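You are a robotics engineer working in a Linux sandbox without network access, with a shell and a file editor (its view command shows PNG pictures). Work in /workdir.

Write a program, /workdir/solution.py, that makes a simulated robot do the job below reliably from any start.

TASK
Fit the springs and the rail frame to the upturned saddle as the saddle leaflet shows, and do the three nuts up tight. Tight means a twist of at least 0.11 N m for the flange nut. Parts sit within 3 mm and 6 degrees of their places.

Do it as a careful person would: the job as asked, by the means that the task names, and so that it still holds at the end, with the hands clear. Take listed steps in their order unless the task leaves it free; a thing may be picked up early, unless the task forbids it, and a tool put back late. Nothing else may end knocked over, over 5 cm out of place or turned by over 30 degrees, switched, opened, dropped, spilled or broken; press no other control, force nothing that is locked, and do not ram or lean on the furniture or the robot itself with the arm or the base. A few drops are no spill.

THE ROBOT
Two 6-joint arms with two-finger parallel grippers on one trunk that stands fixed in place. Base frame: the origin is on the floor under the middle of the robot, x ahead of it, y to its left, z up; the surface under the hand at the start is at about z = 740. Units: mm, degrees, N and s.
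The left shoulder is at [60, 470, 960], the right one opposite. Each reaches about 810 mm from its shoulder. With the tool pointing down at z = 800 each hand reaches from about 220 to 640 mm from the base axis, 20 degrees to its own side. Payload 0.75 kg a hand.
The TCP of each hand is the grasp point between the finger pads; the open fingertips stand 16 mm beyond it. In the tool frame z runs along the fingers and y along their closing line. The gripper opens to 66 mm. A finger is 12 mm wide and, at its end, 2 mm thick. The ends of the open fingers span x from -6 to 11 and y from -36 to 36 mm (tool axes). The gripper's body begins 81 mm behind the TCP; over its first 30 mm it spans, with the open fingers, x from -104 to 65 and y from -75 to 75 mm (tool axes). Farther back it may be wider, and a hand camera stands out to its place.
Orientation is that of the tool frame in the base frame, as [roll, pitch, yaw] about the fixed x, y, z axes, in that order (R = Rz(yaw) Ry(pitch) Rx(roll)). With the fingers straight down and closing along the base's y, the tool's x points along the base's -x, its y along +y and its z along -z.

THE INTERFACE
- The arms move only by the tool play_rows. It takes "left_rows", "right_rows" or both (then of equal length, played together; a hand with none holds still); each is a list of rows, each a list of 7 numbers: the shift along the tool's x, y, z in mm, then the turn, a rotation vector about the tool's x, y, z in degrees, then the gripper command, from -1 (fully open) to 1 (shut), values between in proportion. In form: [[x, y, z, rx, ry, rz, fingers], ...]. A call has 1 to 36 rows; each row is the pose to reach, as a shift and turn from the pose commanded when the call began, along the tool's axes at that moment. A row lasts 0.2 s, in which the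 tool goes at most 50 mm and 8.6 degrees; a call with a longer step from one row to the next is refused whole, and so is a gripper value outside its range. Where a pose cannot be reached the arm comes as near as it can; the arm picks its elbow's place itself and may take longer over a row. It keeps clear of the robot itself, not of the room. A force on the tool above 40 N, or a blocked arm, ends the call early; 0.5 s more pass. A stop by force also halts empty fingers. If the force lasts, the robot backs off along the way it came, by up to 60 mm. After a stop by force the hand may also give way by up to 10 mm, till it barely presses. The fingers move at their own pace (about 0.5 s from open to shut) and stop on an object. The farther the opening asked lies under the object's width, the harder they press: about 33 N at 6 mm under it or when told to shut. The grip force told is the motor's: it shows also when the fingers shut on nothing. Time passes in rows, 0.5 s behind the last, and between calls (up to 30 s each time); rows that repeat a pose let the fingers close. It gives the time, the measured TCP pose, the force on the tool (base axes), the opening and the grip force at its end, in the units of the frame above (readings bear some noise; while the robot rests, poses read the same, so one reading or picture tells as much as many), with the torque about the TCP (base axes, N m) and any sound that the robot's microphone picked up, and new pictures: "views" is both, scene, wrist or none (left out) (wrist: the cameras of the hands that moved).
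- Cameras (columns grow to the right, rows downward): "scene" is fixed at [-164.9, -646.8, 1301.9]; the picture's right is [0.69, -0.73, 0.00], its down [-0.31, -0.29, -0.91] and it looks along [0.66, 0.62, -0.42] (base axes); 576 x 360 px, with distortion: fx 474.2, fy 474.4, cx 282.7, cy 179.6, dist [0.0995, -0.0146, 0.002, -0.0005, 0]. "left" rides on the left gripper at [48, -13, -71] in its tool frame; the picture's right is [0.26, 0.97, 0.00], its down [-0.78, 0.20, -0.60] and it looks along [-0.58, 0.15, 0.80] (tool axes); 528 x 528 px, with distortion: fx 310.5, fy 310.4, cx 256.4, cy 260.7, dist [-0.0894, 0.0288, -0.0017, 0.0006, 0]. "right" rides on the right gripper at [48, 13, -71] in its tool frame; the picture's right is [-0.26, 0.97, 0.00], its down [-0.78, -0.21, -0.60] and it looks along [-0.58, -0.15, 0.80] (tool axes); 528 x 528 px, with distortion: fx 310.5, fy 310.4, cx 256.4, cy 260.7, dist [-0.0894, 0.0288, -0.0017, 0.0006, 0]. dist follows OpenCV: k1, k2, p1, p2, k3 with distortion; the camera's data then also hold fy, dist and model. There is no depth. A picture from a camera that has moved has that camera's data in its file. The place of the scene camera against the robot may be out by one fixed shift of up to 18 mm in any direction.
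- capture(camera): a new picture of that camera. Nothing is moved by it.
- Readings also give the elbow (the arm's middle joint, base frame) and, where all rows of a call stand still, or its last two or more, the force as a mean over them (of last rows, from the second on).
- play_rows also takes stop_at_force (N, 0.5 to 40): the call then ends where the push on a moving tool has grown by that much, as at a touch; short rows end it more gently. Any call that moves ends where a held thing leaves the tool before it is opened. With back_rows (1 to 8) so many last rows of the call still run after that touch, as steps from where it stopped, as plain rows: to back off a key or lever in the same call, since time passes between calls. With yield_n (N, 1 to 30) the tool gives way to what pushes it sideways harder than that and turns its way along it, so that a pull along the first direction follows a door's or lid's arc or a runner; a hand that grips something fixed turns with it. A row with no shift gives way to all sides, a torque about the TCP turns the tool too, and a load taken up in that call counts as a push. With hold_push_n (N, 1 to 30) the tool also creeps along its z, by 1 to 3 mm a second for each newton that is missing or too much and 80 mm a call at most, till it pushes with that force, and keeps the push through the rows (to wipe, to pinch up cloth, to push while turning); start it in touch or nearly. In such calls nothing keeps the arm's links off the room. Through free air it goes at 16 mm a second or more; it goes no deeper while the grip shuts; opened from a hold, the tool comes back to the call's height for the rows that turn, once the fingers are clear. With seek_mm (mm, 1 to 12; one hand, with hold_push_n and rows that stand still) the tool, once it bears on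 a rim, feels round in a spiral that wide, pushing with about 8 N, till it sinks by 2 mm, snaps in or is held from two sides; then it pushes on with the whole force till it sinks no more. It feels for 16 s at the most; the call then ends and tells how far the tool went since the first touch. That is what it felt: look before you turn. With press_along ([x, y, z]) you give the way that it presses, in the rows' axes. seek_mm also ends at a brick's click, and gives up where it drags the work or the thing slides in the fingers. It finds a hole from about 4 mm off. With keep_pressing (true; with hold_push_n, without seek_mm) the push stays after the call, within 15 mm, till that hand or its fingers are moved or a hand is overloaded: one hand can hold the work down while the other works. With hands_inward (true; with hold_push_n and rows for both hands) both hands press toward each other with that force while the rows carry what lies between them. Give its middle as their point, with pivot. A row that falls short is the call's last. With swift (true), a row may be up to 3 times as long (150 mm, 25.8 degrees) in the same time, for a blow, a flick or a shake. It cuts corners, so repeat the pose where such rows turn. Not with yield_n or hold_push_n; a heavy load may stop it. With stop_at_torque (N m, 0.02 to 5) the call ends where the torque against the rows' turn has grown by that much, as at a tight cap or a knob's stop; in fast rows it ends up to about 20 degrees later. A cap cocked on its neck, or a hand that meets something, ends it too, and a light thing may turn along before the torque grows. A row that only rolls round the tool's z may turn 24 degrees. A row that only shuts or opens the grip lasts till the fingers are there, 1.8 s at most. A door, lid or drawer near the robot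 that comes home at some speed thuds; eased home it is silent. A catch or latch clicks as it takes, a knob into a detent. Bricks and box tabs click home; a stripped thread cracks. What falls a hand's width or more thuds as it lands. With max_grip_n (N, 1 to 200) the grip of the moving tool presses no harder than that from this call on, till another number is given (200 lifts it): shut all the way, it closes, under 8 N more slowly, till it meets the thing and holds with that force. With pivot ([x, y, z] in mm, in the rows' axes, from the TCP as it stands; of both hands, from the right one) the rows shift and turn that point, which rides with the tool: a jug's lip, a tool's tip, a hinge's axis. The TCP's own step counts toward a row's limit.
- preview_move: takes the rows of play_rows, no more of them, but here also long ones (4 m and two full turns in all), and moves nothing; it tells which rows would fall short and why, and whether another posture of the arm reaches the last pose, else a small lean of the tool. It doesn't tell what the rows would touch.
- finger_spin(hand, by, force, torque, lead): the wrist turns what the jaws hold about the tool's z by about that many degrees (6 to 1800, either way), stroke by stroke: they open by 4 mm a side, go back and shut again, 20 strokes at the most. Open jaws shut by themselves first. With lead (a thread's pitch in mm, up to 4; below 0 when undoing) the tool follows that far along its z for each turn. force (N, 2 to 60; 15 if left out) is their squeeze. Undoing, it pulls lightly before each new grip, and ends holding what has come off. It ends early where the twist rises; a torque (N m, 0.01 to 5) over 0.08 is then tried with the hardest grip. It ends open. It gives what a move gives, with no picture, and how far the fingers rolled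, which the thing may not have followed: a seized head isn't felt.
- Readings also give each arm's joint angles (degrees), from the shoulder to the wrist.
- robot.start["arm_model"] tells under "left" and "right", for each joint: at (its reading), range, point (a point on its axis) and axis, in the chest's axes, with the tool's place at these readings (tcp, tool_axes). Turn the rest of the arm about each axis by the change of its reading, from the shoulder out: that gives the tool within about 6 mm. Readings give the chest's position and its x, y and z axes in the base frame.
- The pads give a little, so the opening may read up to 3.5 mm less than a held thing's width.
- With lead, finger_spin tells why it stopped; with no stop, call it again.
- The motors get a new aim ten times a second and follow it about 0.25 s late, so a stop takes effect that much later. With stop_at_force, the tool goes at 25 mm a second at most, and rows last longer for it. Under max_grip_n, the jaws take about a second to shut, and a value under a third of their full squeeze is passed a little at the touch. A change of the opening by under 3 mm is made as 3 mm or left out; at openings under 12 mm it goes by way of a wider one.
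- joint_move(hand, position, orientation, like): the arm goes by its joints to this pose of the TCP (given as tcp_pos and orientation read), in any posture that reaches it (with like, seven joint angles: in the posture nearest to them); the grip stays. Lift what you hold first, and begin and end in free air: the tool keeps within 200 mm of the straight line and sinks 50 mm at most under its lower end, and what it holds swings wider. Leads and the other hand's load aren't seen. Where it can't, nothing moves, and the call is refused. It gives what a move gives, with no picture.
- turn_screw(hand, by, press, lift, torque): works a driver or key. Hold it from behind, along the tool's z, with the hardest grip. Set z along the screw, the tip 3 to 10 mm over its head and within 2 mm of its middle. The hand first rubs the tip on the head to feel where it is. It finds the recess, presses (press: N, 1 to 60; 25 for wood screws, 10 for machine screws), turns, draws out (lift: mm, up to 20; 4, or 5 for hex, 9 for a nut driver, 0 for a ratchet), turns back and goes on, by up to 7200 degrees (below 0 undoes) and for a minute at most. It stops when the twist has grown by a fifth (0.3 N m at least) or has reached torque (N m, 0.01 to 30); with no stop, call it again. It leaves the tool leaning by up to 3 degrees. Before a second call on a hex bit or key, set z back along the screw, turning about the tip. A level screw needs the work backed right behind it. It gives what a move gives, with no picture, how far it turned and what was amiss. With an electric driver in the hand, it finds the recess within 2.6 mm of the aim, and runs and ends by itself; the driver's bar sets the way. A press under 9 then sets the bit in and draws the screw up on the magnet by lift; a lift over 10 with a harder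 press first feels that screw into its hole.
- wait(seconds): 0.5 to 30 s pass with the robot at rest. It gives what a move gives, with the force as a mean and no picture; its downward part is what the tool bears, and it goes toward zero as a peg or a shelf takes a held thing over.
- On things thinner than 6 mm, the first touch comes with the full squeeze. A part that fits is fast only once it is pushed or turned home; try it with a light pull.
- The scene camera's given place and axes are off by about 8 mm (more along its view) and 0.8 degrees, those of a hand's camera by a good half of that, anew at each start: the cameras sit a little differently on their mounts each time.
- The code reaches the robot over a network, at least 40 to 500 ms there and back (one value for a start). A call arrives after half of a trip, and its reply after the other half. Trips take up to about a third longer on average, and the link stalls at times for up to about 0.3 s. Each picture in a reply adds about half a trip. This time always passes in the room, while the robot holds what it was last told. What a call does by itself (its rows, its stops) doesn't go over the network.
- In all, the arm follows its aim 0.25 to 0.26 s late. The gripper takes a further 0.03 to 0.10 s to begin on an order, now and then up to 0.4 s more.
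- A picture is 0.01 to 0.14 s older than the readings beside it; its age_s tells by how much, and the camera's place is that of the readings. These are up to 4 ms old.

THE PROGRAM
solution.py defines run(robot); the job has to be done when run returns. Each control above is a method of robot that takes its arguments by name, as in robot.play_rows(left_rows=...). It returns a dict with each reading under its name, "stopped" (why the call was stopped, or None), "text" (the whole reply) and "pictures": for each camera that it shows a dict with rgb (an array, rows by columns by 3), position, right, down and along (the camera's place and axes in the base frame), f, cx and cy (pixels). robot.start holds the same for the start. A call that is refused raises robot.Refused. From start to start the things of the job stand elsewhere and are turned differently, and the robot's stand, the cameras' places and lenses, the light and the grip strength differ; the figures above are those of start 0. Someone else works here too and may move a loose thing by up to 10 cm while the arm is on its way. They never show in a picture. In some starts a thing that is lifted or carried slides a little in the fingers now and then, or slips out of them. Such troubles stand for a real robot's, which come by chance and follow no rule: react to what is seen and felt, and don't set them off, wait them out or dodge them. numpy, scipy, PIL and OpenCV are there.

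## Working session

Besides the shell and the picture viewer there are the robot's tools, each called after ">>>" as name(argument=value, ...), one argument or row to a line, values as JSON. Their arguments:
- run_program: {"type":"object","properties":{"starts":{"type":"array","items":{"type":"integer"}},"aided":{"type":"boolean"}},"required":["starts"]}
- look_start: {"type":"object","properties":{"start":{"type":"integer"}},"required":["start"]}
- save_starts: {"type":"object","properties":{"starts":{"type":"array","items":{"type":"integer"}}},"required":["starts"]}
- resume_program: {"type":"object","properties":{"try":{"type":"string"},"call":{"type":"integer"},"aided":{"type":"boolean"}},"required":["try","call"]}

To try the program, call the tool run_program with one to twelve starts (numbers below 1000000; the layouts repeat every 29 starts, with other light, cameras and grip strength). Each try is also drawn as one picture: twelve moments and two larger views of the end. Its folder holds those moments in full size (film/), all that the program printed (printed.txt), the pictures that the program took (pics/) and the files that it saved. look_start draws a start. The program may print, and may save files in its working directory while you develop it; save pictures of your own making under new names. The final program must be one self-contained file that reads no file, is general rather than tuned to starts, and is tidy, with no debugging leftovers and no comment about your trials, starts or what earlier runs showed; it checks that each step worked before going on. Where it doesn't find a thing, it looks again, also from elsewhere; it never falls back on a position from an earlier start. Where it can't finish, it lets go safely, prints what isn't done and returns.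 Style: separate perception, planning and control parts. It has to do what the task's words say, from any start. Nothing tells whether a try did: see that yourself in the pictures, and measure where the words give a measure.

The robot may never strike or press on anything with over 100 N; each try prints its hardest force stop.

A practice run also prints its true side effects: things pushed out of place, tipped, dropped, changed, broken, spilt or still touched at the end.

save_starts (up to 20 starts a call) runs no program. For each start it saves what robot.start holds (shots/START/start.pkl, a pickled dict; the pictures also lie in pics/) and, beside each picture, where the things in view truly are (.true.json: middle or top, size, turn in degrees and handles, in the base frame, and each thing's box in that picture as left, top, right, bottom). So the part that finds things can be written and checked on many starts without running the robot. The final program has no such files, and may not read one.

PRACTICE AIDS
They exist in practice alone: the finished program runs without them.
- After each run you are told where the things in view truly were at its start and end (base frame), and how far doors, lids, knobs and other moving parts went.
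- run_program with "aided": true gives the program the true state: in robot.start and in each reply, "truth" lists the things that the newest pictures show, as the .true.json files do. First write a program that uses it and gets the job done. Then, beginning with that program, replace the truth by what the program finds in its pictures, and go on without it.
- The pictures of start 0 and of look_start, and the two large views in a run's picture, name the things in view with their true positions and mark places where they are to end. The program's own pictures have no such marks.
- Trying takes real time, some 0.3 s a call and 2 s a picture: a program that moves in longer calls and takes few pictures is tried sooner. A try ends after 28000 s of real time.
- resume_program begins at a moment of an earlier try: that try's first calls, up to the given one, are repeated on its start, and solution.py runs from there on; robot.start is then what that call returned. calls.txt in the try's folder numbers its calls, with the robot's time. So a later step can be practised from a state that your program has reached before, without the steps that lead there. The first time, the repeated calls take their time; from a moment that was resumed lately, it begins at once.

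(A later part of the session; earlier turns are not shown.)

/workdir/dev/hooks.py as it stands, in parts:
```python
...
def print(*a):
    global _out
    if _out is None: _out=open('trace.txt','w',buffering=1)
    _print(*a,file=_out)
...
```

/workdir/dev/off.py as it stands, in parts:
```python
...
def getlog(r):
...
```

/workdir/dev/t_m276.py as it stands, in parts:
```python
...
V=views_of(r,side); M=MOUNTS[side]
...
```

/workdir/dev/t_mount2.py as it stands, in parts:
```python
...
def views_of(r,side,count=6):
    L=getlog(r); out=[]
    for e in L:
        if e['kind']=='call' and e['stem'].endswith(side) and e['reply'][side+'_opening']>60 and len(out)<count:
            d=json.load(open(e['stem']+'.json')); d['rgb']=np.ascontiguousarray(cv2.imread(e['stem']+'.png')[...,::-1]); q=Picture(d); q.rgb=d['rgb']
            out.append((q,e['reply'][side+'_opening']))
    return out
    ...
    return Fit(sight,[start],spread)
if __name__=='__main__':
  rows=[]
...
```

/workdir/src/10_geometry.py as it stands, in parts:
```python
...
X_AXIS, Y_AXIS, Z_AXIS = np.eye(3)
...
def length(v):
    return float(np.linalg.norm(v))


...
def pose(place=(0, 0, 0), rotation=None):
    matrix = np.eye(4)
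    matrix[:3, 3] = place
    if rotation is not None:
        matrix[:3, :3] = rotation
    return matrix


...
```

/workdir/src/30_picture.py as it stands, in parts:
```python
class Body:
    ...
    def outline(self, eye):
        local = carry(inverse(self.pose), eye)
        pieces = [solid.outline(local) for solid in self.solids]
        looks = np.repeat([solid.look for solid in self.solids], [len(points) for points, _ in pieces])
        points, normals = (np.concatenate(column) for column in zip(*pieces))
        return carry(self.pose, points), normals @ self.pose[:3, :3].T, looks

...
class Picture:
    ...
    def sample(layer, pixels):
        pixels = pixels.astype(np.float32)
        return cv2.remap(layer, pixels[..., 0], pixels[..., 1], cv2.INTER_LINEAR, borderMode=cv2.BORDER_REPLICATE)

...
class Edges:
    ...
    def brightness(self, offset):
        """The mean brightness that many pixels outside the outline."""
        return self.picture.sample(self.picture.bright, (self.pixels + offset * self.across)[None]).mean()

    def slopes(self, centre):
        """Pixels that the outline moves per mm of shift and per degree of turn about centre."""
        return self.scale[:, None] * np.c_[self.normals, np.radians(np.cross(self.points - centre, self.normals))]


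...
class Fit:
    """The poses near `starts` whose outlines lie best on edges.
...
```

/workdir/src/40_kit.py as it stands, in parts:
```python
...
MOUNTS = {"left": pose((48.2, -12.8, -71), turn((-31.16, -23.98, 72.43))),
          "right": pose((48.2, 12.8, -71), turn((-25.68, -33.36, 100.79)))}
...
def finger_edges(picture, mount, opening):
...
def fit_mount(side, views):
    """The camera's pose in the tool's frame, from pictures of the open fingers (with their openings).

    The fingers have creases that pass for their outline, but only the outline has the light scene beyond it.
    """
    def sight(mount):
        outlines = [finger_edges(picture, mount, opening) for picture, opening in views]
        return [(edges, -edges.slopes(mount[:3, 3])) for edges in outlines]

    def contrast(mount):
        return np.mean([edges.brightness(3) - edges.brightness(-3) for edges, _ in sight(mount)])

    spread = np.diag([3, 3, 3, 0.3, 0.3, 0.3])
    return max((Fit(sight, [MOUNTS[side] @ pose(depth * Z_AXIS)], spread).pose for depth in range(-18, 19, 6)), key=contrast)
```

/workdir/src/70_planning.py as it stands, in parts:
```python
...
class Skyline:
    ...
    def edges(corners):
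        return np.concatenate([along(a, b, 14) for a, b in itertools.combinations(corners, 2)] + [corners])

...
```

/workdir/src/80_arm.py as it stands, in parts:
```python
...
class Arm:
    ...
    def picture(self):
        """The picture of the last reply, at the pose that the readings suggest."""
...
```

```bash
cd /workdir && grep -n "brightness\|shunned" src/*.py dev/hooks.py; cat src/70_planning.py
```

```text
src/30_picture.py:148:    def brightness(self, offset):
src/30_picture.py:149:        """The mean brightness that many pixels outside the outline."""
src/40_kit.py:319:        return np.mean([edges.brightness(3) - edges.brightness(-3) for edges, _ in sight(mount)])
src/60_scene.py:99:        self.shunned = []       # pairs of an arm and a pose of its tool at which a move has failed
src/70_planning.py:177:                           for arm, failed in scene.shunned)
src/90_job.py:42:                    self.scene.shunned.append((arm, aimed))
# ======================================================================================
# Planning: where the tool goes
# ======================================================================================

DOWN = np.diag([-1.0, 1.0, -1.0])
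LEAST_ELBOW = 24.0


def tool_at(tip, yaw, pitch=0.0):
    """The tool with its fingertips at a point, pointing down and by `pitch` toward `yaw`."""
    rotation = spin(2, yaw) @ spin(1, -pitch) @ DOWN
    return pose(tip - rotation @ FINGERTIP, rotation)


def raised(poses, height):
    return pose((0, 0, height)) @ poses


def excess(values, scale):
    return (np.maximum(values, 0) / scale) ** 2


def strain(arm, tools):
    """How awkward a pose, or each of a stack of poses, is for an arm: 0 is easy, infinite out of reach."""
    joints = arm.joints_for(tools)
    room = np.minimum(joints - arm.linkage.low, arm.linkage.high - joints)
    _, _, elbow, forearm, wrist, roll = joints.T
    on_base = inverse(arm.errors.base) @ tools
    corners = on_base[..., :3, :3] @ arm.hand.corners.T + on_base[..., :3, 3:]
    off_stand = np.maximum(corners[..., 0, :] - STAND_FRONT, corners[..., 2, :] - STAND_TOP).min(-1)
    reachable = (elbow > LEAST_ELBOW) & (wrist > 14) & (room.min(-1) > 4) & (np.abs(forearm) < 110) & (off_stand > 10)
    cost = excess(45 - elbow, 20) + excess(40 - wrist, 15) + excess(30 - room[..., 5], 25) + (roll / 150) ** 2
    return np.where(reachable, cost + excess(28 - off_stand, 10), np.inf)


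def outward(arm, point):
    return bearing(np.subtract(point, arm.shoulder))


def viewpoint(arm, point, distance, turn_by=0.0, lean=-5.0):
    """A pose from which the hand's camera sees the point well clear of the fingers."""
    def option(pitch):
        rotation = tool_at(np.zeros(3), outward(arm, point) + turn_by, pitch)[:3, :3]
        tool = pose(point - rotation @ (arm.mount[:3, 3] * (1, 0, 1) + distance * unit((-0.36, 0, 0.93))), rotation)
        return strain(arm, tool) + ((pitch - lean) / 20) ** 2, tool

    cost, tool = min((option(pitch) for pitch in range(-10, 46, 5)), key=lambda entry: entry[0])
    return tool if np.isfinite(cost) else None


def straight_path(arm, start, end):
    """Joint angles along a straight line of the fingertips. The wrist turns the way its joints allow."""
    first, last = arm.joints_for(start), arm.joints_for(end)
    tips = carry(start, FINGERTIP), carry(end, FINGERTIP)
    count = 2 + int(max(length(tips[1] - tips[0]) / 8, np.abs(last - first).max() / 2))
    twist = twist_between(start, end)
    path = []
    for share in np.linspace(0, 1, count):
        blend = first + share * (last - first)
        near = length(twist[3:]) < 20 and abs(last[5] - first[5]) < 90
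        rotation = turn(share * twist[3:]) @ start[:3, :3] if near else arm.tool_for(blend)[:3, :3]
        joints = arm.joints_for(pose(tips[0] + share * (tips[1] - tips[0]) - rotation @ FINGERTIP, rotation))
        usable = np.abs(joints - blend)[3:].max() < 45 and joints[2] > 12 and abs(joints[5]) < 174
        if not usable:
            return [first + share * (last - first) for share in np.linspace(0, 1, count)]
        path.append(joints)
    return path


def paced(linkage, path, step, swing_step):
    """The path cut into rows of at most so many mm and degrees, with a soft start and end."""
    tools = [linkage.tool(joints) for joints in path]
    twists = np.array([twist_between(a, b) for a, b in zip(tools, tools[1:])])
    costs = np.maximum(np.linalg.norm(twists[:, :3], axis=1) / step, np.linalg.norm(twists[:, 3:], axis=1) / swing_step)
    marks = np.r_[0, np.cumsum(costs + 1e-9)]
    speeds = next(speeds for speeds in (np.minimum(np.minimum(0.45 * np.arange(1, n + 1), 0.3 * np.arange(n, 0, -1)), 1)
                                        for n in itertools.count(1)) if speeds.sum() >= marks[-1])
    stops = np.cumsum(speeds) / speeds.sum() * marks[-1]
    return np.array([np.interp(stops, marks, column) for column in np.transpose(path)]).T


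# ======================================================================================
# Planning: grips, room for the hand, and ways over the obstacles
# ======================================================================================

TIP_HALF_WIDTH = 5.5


def finger_points(corners, opening):
    return np.concatenate([(corners + shift) * mirror for mirror, shift in finger_frames(opening)])


def clearance(hand, tool, openings, balls, between=np.False_):
    """The least gap from the hand to the balls. The fingers ignore those under them or marked as `between`."""
    local = carry(inverse(tool), balls[:, :3])
    gaps = [hull.distance(local) - balls[:, 3] for hull in hand.hulls]
    lowest = carry(tool, finger_points(FINGER_CORNERS[0], openings[0]))[:, 2].min()
    outer = (balls[:, 2] + balls[:, 3] > lowest - 0.8) & ~between
    for opening in openings:
        folded = np.c_[local[outer, 0], np.abs(local[outer, 1]) - opening / 2, local[outer, 2]]
        gaps += [hull.distance(folded) - balls[outer, 3] for hull in FINGER_HULLS]
    return float(np.concatenate(gaps + [[100.0]]).min())


def floor_gaps(tools, opening):
    """How high the fingers and the hand's body are over the board or the table, for each of a stack of poses."""
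    def gaps(points):
        points = points @ tools[:, :3, :3].transpose(0, 2, 1) + tools[:, None, :3, 3]
        return (points[..., 2] - floor_height(points)).min(1)

    return gaps(finger_points(FINGER_CORNERS[0], opening)), gaps(np.r_[HANDS["left"].corners, HANDS["right"].corners])


def pinch(point, yaw, pitch):
    """The tool with the lowest corner of its fingertips level with a point between them."""
    return tool_at(point + TIP_HALF_WIDTH * abs(np.sin(np.radians(pitch))) * Z_AXIS, yaw, pitch)


class Grips:
    """The ways to take a kind of part, as tool poses in its frame.

    spots: where it may be pinched, each with a cost. Grips of one family hold the part alike; `flats` are
    the yaws at which the fingers can close on it; leaning fingers reach `past` the spot, or are set `ahead` of it.
    """

    def __init__(self, kind, width, spots, yaws=range(0, 360, 15), pitches=range(0, 41, 5), flats=None, own=None,
                 past=0, ahead=0):
        self.width, self.opening = width, width + (18 if kind.evidence == "coil" else 12)
        tools, costs, families, usable = [], [], [], []
        for (index, (point, cost)), yaw, pitch in itertools.product(enumerate(spots), yaws, pitches):
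            lean = abs(np.sin(np.radians(pitch)))
            tool = pinch(point + ahead * lean * spin(2, yaw)[:, 0], yaw, pitch) @ pose(past * lean * Z_AXIS)
            if own is None or min(clearance(hand, tool, (width, self.opening), own) for hand in HANDS.values()) > 1:
                tools.append(tool)
                costs.append(cost + min((pitch / 25) ** 2, 3.0) + (2.5 if past and pitch < -5 else 0.0))
                families.append((index, pitch, yaw % kind.period if kind.period > 60 else 0))
                usable.append(flats is None or yaw in flats)
        self.tools, self.costs, self.usable = np.array(tools), np.array(costs), np.array(usable)
        self.family = np.unique(families, axis=0, return_inverse=True)[1].ravel()

    def best_of_families(self, costs):
        best = np.full((self.family.max() + 1, len(costs)), np.inf)
        np.minimum.at(best, self.family, costs.T)
        return best.T


class Berth:
    """A pose at which a part is taken or left, going straight up or down by `rise`.

    costs: of each grip for each arm; taking, leaving: the least of each family for each arm.
    """

    def __init__(self, arms, part, where, rise=40.0, grips=None):
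        self.arms, self.part, self.where, self.grips = arms, part, where, grips or grips_for(part)
        self.tools, self.examined = where @ self.grips.tools, False
        fingers, body = floor_gaps(self.tools, self.grips.opening)
        low = np.where((body > 4) & (fingers > -1), excess(14 - body, 5), np.inf)
        askew = excess(np.abs(self.tools[:, 2, 1]) - 0.15, 0.12)        # one finger higher than the other
        self._set_costs(np.array([strain(arm, self.tools) + strain(arm, raised(self.tools, rise)) for arm in arms])
                        + low + askew + self.grips.costs / 2)

    def _set_costs(self, costs):
        self.costs, self.taking_costs = costs, np.where(self.grips.usable, costs, np.inf)
        self.leaving, self.taking = (self.grips.best_of_families(each) for each in (costs, self.taking_costs))

    def examine(self, scene):
        """Counts the want of room for the hand, and failures of like grips, into the costs."""
        kind, openings, balls = self.part.kind, (self.grips.width, self.grips.opening), scene.obstacles(but=self.part)
        apart = np.linalg.norm(balls[:, :2] - self.where[:2, 3], axis=1)
        near = (apart < 230) & (balls[:, 2] + balls[:, 3] > self.where[2, 3] - 25)
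        beneath = apart[near] < (kind.radius + 3 if kind.period <= 60 and self.where[2, 2] > 0.7 else 0)
        balls, crowding = balls[near], np.full(self.costs.shape, np.inf)
        for which, index in np.argwhere(self.costs < min(self.costs.min() + 8, 15)):
            hand, tool = self.arms[which].hand, self.tools[index]
            gap = min(clearance(hand, raised(tool, z), openings, balls, beneath) for z in (0, 14))
            failures = sum(arm is self.arms[which] and length(twist_between(tool, failed) / (40, 40, 40, 22, 22, 22)) < 1
                           for arm, failed in scene.shunned)
            crowding[which, index] = excess(12 - gap, 5) + excess(2 - gap, 1) + 2 * failures if gap > -1.5 else np.inf
        self._set_costs(self.costs + crowding)
        self.examined = True
        return self

    def grip(self, costs, family):
        return self.grips.tools[np.argmin(np.where(self.grips.family == family, costs, np.inf))]


def on_axis(*levels):
    return [(z * Z_AXIS, cost) for z, cost in levels]


SPRING_PITCHES = [*range(-40, 66, 5), 80, 90]
GRIPS = {
    LOWER_CUP: Grips(LOWER_CUP, 42, on_axis((-3.5, 0), (0.4, 2))),
    UPPER_CUP: Grips(UPPER_CUP, 42, on_axis((2, 0))),
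    LARGE_SPRING: Grips(LARGE_SPRING, 39, on_axis((34, 0), (44, 1)), pitches=SPRING_PITCHES, past=5),
    NOSE_SPRING: Grips(NOSE_SPRING, 23.5, on_axis((20, 0), (31, 1)), range(0, 360, 10), SPRING_PITCHES, past=5),
    BRACE: Grips(BRACE, 16, on_axis((-3.5, 0), (0.4, 2)), (0, 180), range(-20, 46, 5)),
    NUT: Grips(NUT, NUT_FLATS, on_axis((3.5, 0)), pitches=range(0, 31, 5), flats=range(30, 360, 60)),
    FRAME: Grips(FRAME, 28.8, [(TUBE * (1, 1, 0) + z * Z_AXIS, cost) for z, cost in ((6, 0), (14.5, 0.5))],
                 range(0, 360, 10), range(-15, 41, 5), own=np.c_[Body(FRAME.solids[:-1], np.eye(4)).surface()])}
SPIGOT_GRIPS = Grips(LOWER_CUP, 26.5, on_axis((3.6, 0)), ahead=4.5)
TIPPING_GRIPS = {
    LOWER_CUP: Grips(LOWER_CUP, 42, on_axis((-3.5, 0), (0.4, 2)), pitches=(-40, -35)),
    UPPER_CUP: Grips(UPPER_CUP, 42, on_axis((2, 0)), pitches=(-40, -35)),
    NUT: Grips(NUT, 18, on_axis((-3.3, 0)), range(0, 360, 10), (55, 60, 65, 70, 85, 100, 115, 140, 145, 150), past=6.5)}


def grips_for(part):
    """Off its seat, a lower cup lies too flat to be pinched by its flange."""
    return SPIGOT_GRIPS if part.kind is LOWER_CUP and not part.seated else GRIPS[part.kind]


class Move:
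    """The best way for one arm to carry a part from one berth to another."""

    def __init__(self, source, target):
        totals = source.taking + target.leaving
        which, self.family = np.unravel_index(np.argmin(totals), totals.shape)
        self.arm, self.source, self.target = source.arms[which], source, target
        self.grip = source.grip(source.taking_costs[which], self.family)
        self.goal = self.goal_at(target)

    def goal_at(self, berth):
        """The part's pose at a berth; a round part may be turned to suit the arm."""
        return berth.where @ berth.grip(berth.costs[berth.arms.index(self.arm)], self.family) @ inverse(self.grip)


def free_poses(scene, part, attitudes, margin, count):
    """Some poses, with these attitudes, at which the part has nothing but the board beneath it and around it."""
    skyline, outline = Skyline(scene.obstacles(but=part), margin), part.at(np.eye(4)).surface()[0][::3]

    def free(where):
        points = carry(where, outline)
        return (np.all(np.abs(points[:, :2]) < BOARD_HALF + 4 - margin) and not floor_height(points).any()
                and skyline.shortfall(points * (1, 1, 0)) <= margin)

    poses = [shifted(attitude, (x, y, 0)) for attitude in attitudes for x in range(-132, 133, 12) for y in range(-340, 341, 17)]
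    shuffled = (poses[index] for index in np.random.default_rng(0).permutation(len(poses)))
    return itertools.islice(filter(free, shuffled), count)


def rests(scene, source):
    """Berths on free parts of the board where the part from a berth can be set down."""
    part, kind = source.part, source.part.kind
    yaws = range(0, kind.period, 20) if kind.period > 60 else [0]
    groups = [[flat_pose(0, 0, 0, yaw) @ (FRAME_LYING if kind is FRAME else np.eye(4)) for yaw in yaws]]
    if part.lying:
        groups.append([tilted(kind, (0, 0, kind.radius), 90, yaw) for yaw in range(0, 360, 30)])
    return [Berth(source.arms, part, where, grips=source.grips)
            for attitudes in groups for where in free_poses(scene, part, attitudes, 8.0, 120)]


def cheapest_route(scene, layers):
    """The cost and the berths of the cheapest route through one berth of each layer."""
    for _ in range(25):
        costs, routes = np.zeros(len(layers[-1])), [[berth] for berth in layers[-1]]
        for here, there in reversed(list(zip(layers, layers[1:]))):
            onward = np.array([berth.leaving.ravel() for berth in there]) + costs[:, None]
            totals = np.array([berth.taking.ravel() for berth in here]) + onward.min(0)
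            nexts = onward.argmin(0)[totals.argmin(1)]
            costs, routes = totals.min(1), [[berth] + routes[index] for berth, index in zip(here, nexts)]
        route = routes[costs.argmin()]
        if np.isinf(costs.min()) or all(berth.examined for berth in route):
            return costs.min(), route
        for berth in {berth for berth in route if not berth.examined}:
            berth.examine(scene)
    return cheapest_route(scene, [[berth for berth in layer if berth.examined] for layer in layers])


def plan_move(scene, arms, parts, where, rise):
    """The first move that brings one of the parts toward a pose, and whether it gets there; None if none does."""
    detour, best_cost, best = 4.0, np.inf, None
    ends = [([Berth(arms, part, start).examine(scene) for start in part.like_poses()],
             [Berth(arms, part, where, rise).examine(scene)]) for part in parts]
    for stops in range(3):
        for sources, targets in ends:
            if best_cost > detour * stops + 1.5:
                between = [rests(scene, sources[0])] * stops if stops else []
                cost, route = cheapest_route(scene, [sources, *between, targets]) if all(between) else (np.inf, None)
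                if cost + detour * stops < best_cost:
                    best_cost, best = cost + detour * stops, (Move(*route[:2]), stops == 0)
    return best


def plan_tipping(scene, arms, parts):
    """The first move toward turning one of the parts over; None if there is none.

    A hand that leans back pinches its flange, swings forward as far as the board allows and lets it go aslant.
    """
    best_cost, best = np.inf, None
    for part in parts:
        tilt, height = (max(angle_between(part.pose[:3, 2], Z_AXIS) - 88, 10), 16) if part.kind is NUT else (112, 40)
        attitudes = [tilted(part.kind, (0, 0, height), tilt, yaw) for yaw in range(0, 360, 20)]
        source, *targets = [Berth(arms, part, where, grips=TIPPING_GRIPS[part.kind])
                            for where in [part.pose, *free_poses(scene, part, attitudes, 20.0, 300)]]
        source.examine(scene)
        for layers in ([[source], targets], [[source], rests(scene, source), targets]):
            cost, route = cheapest_route(scene, layers) if all(layers) else (np.inf, None)
            cost += 3 * part.seated + 6 * len(layers)
            if cost < best_cost:
                best_cost, best = cost, Move(*route[:2])
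    return best


class Strokes:
    """The best way to turn a nut: an arm whose hand leans by `pitch` and swings clockwise from `first` to `last`."""

    DEPTH, SPARE, OPENING = 4.0, 12, 27.0       # the fingertips over the nut's foot; spare yaw at both ends

    def __init__(self, scene, arms, nut):
        self.cost, balls = np.inf, scene.obstacles(but=nut)
        foot = nut.pose[:3, 3] - (NUT_SEATS - NUT_SLIDES) * Z_AXIS
        beneath = np.linalg.norm(balls[:, :2] - foot[:2], axis=1) < 15
        for arm, pitch in itertools.product(arms, range(0, 40, 3)):
            yaws = outward(arm, foot) + np.arange(168, -169, -6)
            tools = np.array([pinch(foot + self.DEPTH * Z_AXIS, yaw, pitch) for yaw in yaws])
            costs = np.maximum(strain(arm, tools), strain(arm, raised(tools, 20)))
            for index in np.flatnonzero(np.isfinite(costs)):
                costs[index] += excess(6 - clearance(arm.hand, tools[index], (self.OPENING,), balls, beneath), 2)
            for sweep in (60, 120, 180, 240, 300):
                windows = np.lib.stride_tricks.sliding_window_view(costs, (sweep + 2 * self.SPARE) // 6 + 1).max(1)
                cost = windows.min() + 240 / sweep + (pitch / 20) ** 2 + pitch * sweep / 1500
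                if cost < self.cost:
                    self.cost, self.arm, self.pitch = cost, arm, pitch
                    self.first = yaws[windows.argmin()] - self.SPARE
                    self.last = self.first - sweep


class Skyline:
    """The height of whatever stands within a margin of each place."""

    CELL, LOW, SHAPE = 4.0, np.array([-420.0, -720.0]), (220, 360)

    def __init__(self, balls, margin, least=0.0):
        heights = np.full(self.SHAPE, least, np.float32)
        np.maximum.at(heights, self._cells(balls), balls[:, 2] + balls[:, 3])
        size = 2 * int((margin + 6) / self.CELL) + 1
        self.heights = cv2.dilate(heights, cv2.getStructuringElement(cv2.MORPH_ELLIPSE, (size, size))) + margin

    def _cells(self, points):
        return tuple(np.clip(np.rint((points[:, :2] - self.LOW) / self.CELL).astype(int), 0, np.array(self.SHAPE) - 1).T)

    def shortfall(self, points):
        return float((self.heights[self._cells(points)] - points[:, 2]).max())


def hand_points(hand, opening):
    """Points all over the lower side of the hand."""
    def edges(corners):
        return np.concatenate([along(a, b, 14) for a, b in itertools.combinations(corners, 2)] + [corners])

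    return np.concatenate([finger_points(edges(corners), opening) for corners in FINGER_CORNERS]
                          + [edges(corners) for corners in hand.pieces])


def way_over(arm, end, balls, margin):
    """Joint angles from where the arm is to a pose, arching over the obstacles with what it holds."""
    points = hand_points(arm.hand, arm.opening)
    if arm.held:
        points = np.r_[points, arm.held.at(arm.hold).surface()[0]]
    tools = np.array([arm.tool_for(joints) for joints in straight_path(arm, arm.tool, end)])
    skyline = Skyline(balls, margin, LARGE_SPRING.height - 5)
    heights = np.array([tool[2, 3] + max(skyline.shortfall(carry(tool, points)), 0) for tool in tools])
    heights = np.minimum(np.maximum.accumulate(heights), np.maximum.accumulate(heights[::-1])[::-1])
    run = np.r_[0, np.cumsum(np.linalg.norm(np.diff(tools[:, :2, 3], axis=0), axis=1))]
    heights = np.maximum(heights, (heights - 1.5 * np.abs(run[:, None] - run)).max(1))
    tools = [within_reach(arm, raised(tool, height - tool[2, 3])) for tool, height in zip(tools, heights)]
    return [arm.joints, *(arm.joints_for(tool) for tool in tools), arm.joints_for(end)]


def within_reach(arm, tool):
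    """The pose, leaned outward about the fingertips as far as the arm needs to reach it."""
    tip = carry(tool, FINGERTIP)
    axis = np.cross(unit((tip - arm.shoulder) * (1, 1, 0)), Z_AXIS)
    leaned = (turned_about(tool, tip, angle * axis) for angle in range(0, 40))
    return next((option for option in leaned if arm.joints_for(option)[2] > LEAST_ELBOW - 4), tool)
```

```bash
cd /workdir && python3 - <<'EOF'
p='src/30_picture.py'; s=open(p).read()
old='''    def brightness(self, offset):
        """The mean brightness that many pixels outside the outline."""
        return self.picture.sample(self.picture.bright, (self.pixels + offset * self.across)[None]).mean()
'''
new='''    def contrasts(self):
        """From just inside the outline to just outside it: the mean rise in brightness, and the mean change of colour."""
        pixels = np.array([self.pixels + 3 * self.across, self.pixels - 3 * self.across])
        bright, blue = (np.subtract(*self.picture.sample(layer, pixels)) for layer in (self.picture.bright, self.picture.blue))
        return bright.mean(), np.abs(bright - blue).mean()
'''
assert old in s; open(p,'w').write(s.replace(old,new))
p='src/40_kit.py'; s=open(p).read()
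old=s[s.index('    The fingers have creases that pass'):]
new='''    The fingers have creases that pass for their outline, but only the outline has a light and coloured scene beyond it.
    """
    def sight(mount):
        outlines = [finger_edges(picture, mount, opening) for picture, opening in views]
        return [(edges, -edges.slopes(mount[:3, 3])) for edges in outlines]

    def merit(fit):
        return fit.share * np.mean([edges.contrasts() for edges, _ in sight(fit.pose)], 0).prod()

    spread = np.diag([3, 3, 3, 0.3, 0.3, 0.3])
    return max((Fit(sight, [MOUNTS[side] @ pose(depth * Z_AXIS)], spread) for depth in range(-18, 19, 6)), key=merit).pose


'''
print(repr(old[-30:])); open(p,'w').write(s.replace(old,new))
EOF
diff -r src old/src_048; cat dev/build.sh; cd dev; cat > t_m_chk.py <<'EOF'
from t_mount2 import *
from multiprocessing import Pool
def job(a):
    r,side=a
    try: V=views_of(r,side)
    except Exception as e: return None
    if len(V)<6: return None
    ms=[fit_mount(side,V[:k]) for k in range(1,7)]
    old=[e for e in getlog(r) if e['kind']=='see' and e['side']==side][-1]['mount']
    return r,side,[length((m-ms[-1])[:3,3]) for m in ms[:5]+[old]]
if __name__=='__main__':
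    cv2.setNumThreads(1)
    rs=[d.split('/')[-2].replace('start','') for d in sorted(glob.glob('/workdir/runs/0*/log.pkl'))]
    rs=[r for r in rs if int(r[:3])>=22 and int(r[:3]) not in (36,37,38,39,41,42,43,44)]
    with Pool(2) as P: R=[x for x in P.map(job,[(r,s) for r in rs for s in ('left','right')]) if x]
    print(len(R),np.mean([x[2] for x in R],0))
    for r,s,d in R:
        if max(d)>1.0: print(r,s,f(d))
EOF
time OMP_NUM_THREADS=1 OPENBLAS_NUM_THREADS=1 python3 t_m_chk.py
```

```text
'-18, 19, 6)), key=contrast)\n\n\n'
diff -r src/30_picture.py old/src_048/30_picture.py
148,152c148,150
<     def contrasts(self):
<         """From just inside the outline to just outside it: the mean rise in brightness, and the mean change of colour."""
<         pixels = np.array([self.pixels + 3 * self.across, self.pixels - 3 * self.across])
<         bright, blue = (np.subtract(*self.picture.sample(layer, pixels)) for layer in (self.picture.bright, self.picture.blue))
<         return bright.mean(), np.abs(bright - blue).mean()
---
>     def brightness(self, offset):
>         """The mean brightness that many pixels outside the outline."""
>         return self.picture.sample(self.picture.bright, (self.pixels + offset * self.across)[None]).mean()
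diff -r src/40_kit.py old/src_048/40_kit.py
312c312
<     The fingers have creases that pass for their outline, but only the outline has a light and coloured scene beyond it.
---
>     The fingers have creases that pass for their outline, but only the outline has the light scene beyond it.
318,319c318,319
<     def merit(fit):
<         return fit.share * np.mean([edges.contrasts() for edges, _ in sight(fit.pose)], 0).prod()
---
>     def contrast(mount):
>         return np.mean([edges.brightness(3) - edges.brightness(-3) for edges, _ in sight(mount)])
322c322
<     return max((Fit(sight, [MOUNTS[side] @ pose(depth * Z_AXIS)], spread) for depth in range(-18, 19, 6)), key=merit).pose
---
>     return max((Fit(sight, [MOUNTS[side] @ pose(depth * Z_AXIS)], spread).pose for depth in range(-18, 19, 6)), key=contrast)
#!/bin/bash
cd /workdir && python3 -c "
import sys; sys.path.insert(0,'dev'); import load
open('solution.py','w').write(load.source())"
python3 -m pyflakes solution.py 2>/dev/null; wc -l solution.py
268 [0.2  0.11 0.09 0.04 0.03 0.17]
024_102 left [0.3 0.3 0.3 0.1 0.0 10.0]
025_127 right [0.2 0.1 0.1 0.0 0.0 7.8]
027_156 left [0.0 0.1 0.1 0.1 0.0 8.3]
049_276 left [0.1 0.1 0.1 0.0 0.0 9.8]
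real	3m24.518s
user	6m10.088s
sys	0m26.416s
```

```bash
cd /workdir && dev/build.sh && python3 dev/unused.py; cp solution.py old/solution_050.py; rm -rf old/src_050; cp -r src old/src_050; python3 -c "import ast;ast.parse(open('solution.py').read())"; awk 'length>135' solution.py | wc -l
```

```text
2681 solution.py
unused arg strike eye 224
longest line 131
print( 2447 print(f"Setback: {setback}.")
print( 2626 print(f"The {step.name} is tight: the twist reads {tightening.twist:.2f} N m.")
print( 2674 print(f"Setback: {setback}.")
print( 2681 print("Not done: " + "; ".join(undone) + "." if undone else "The saddle is assembled and its three nuts are tight.")
0
```

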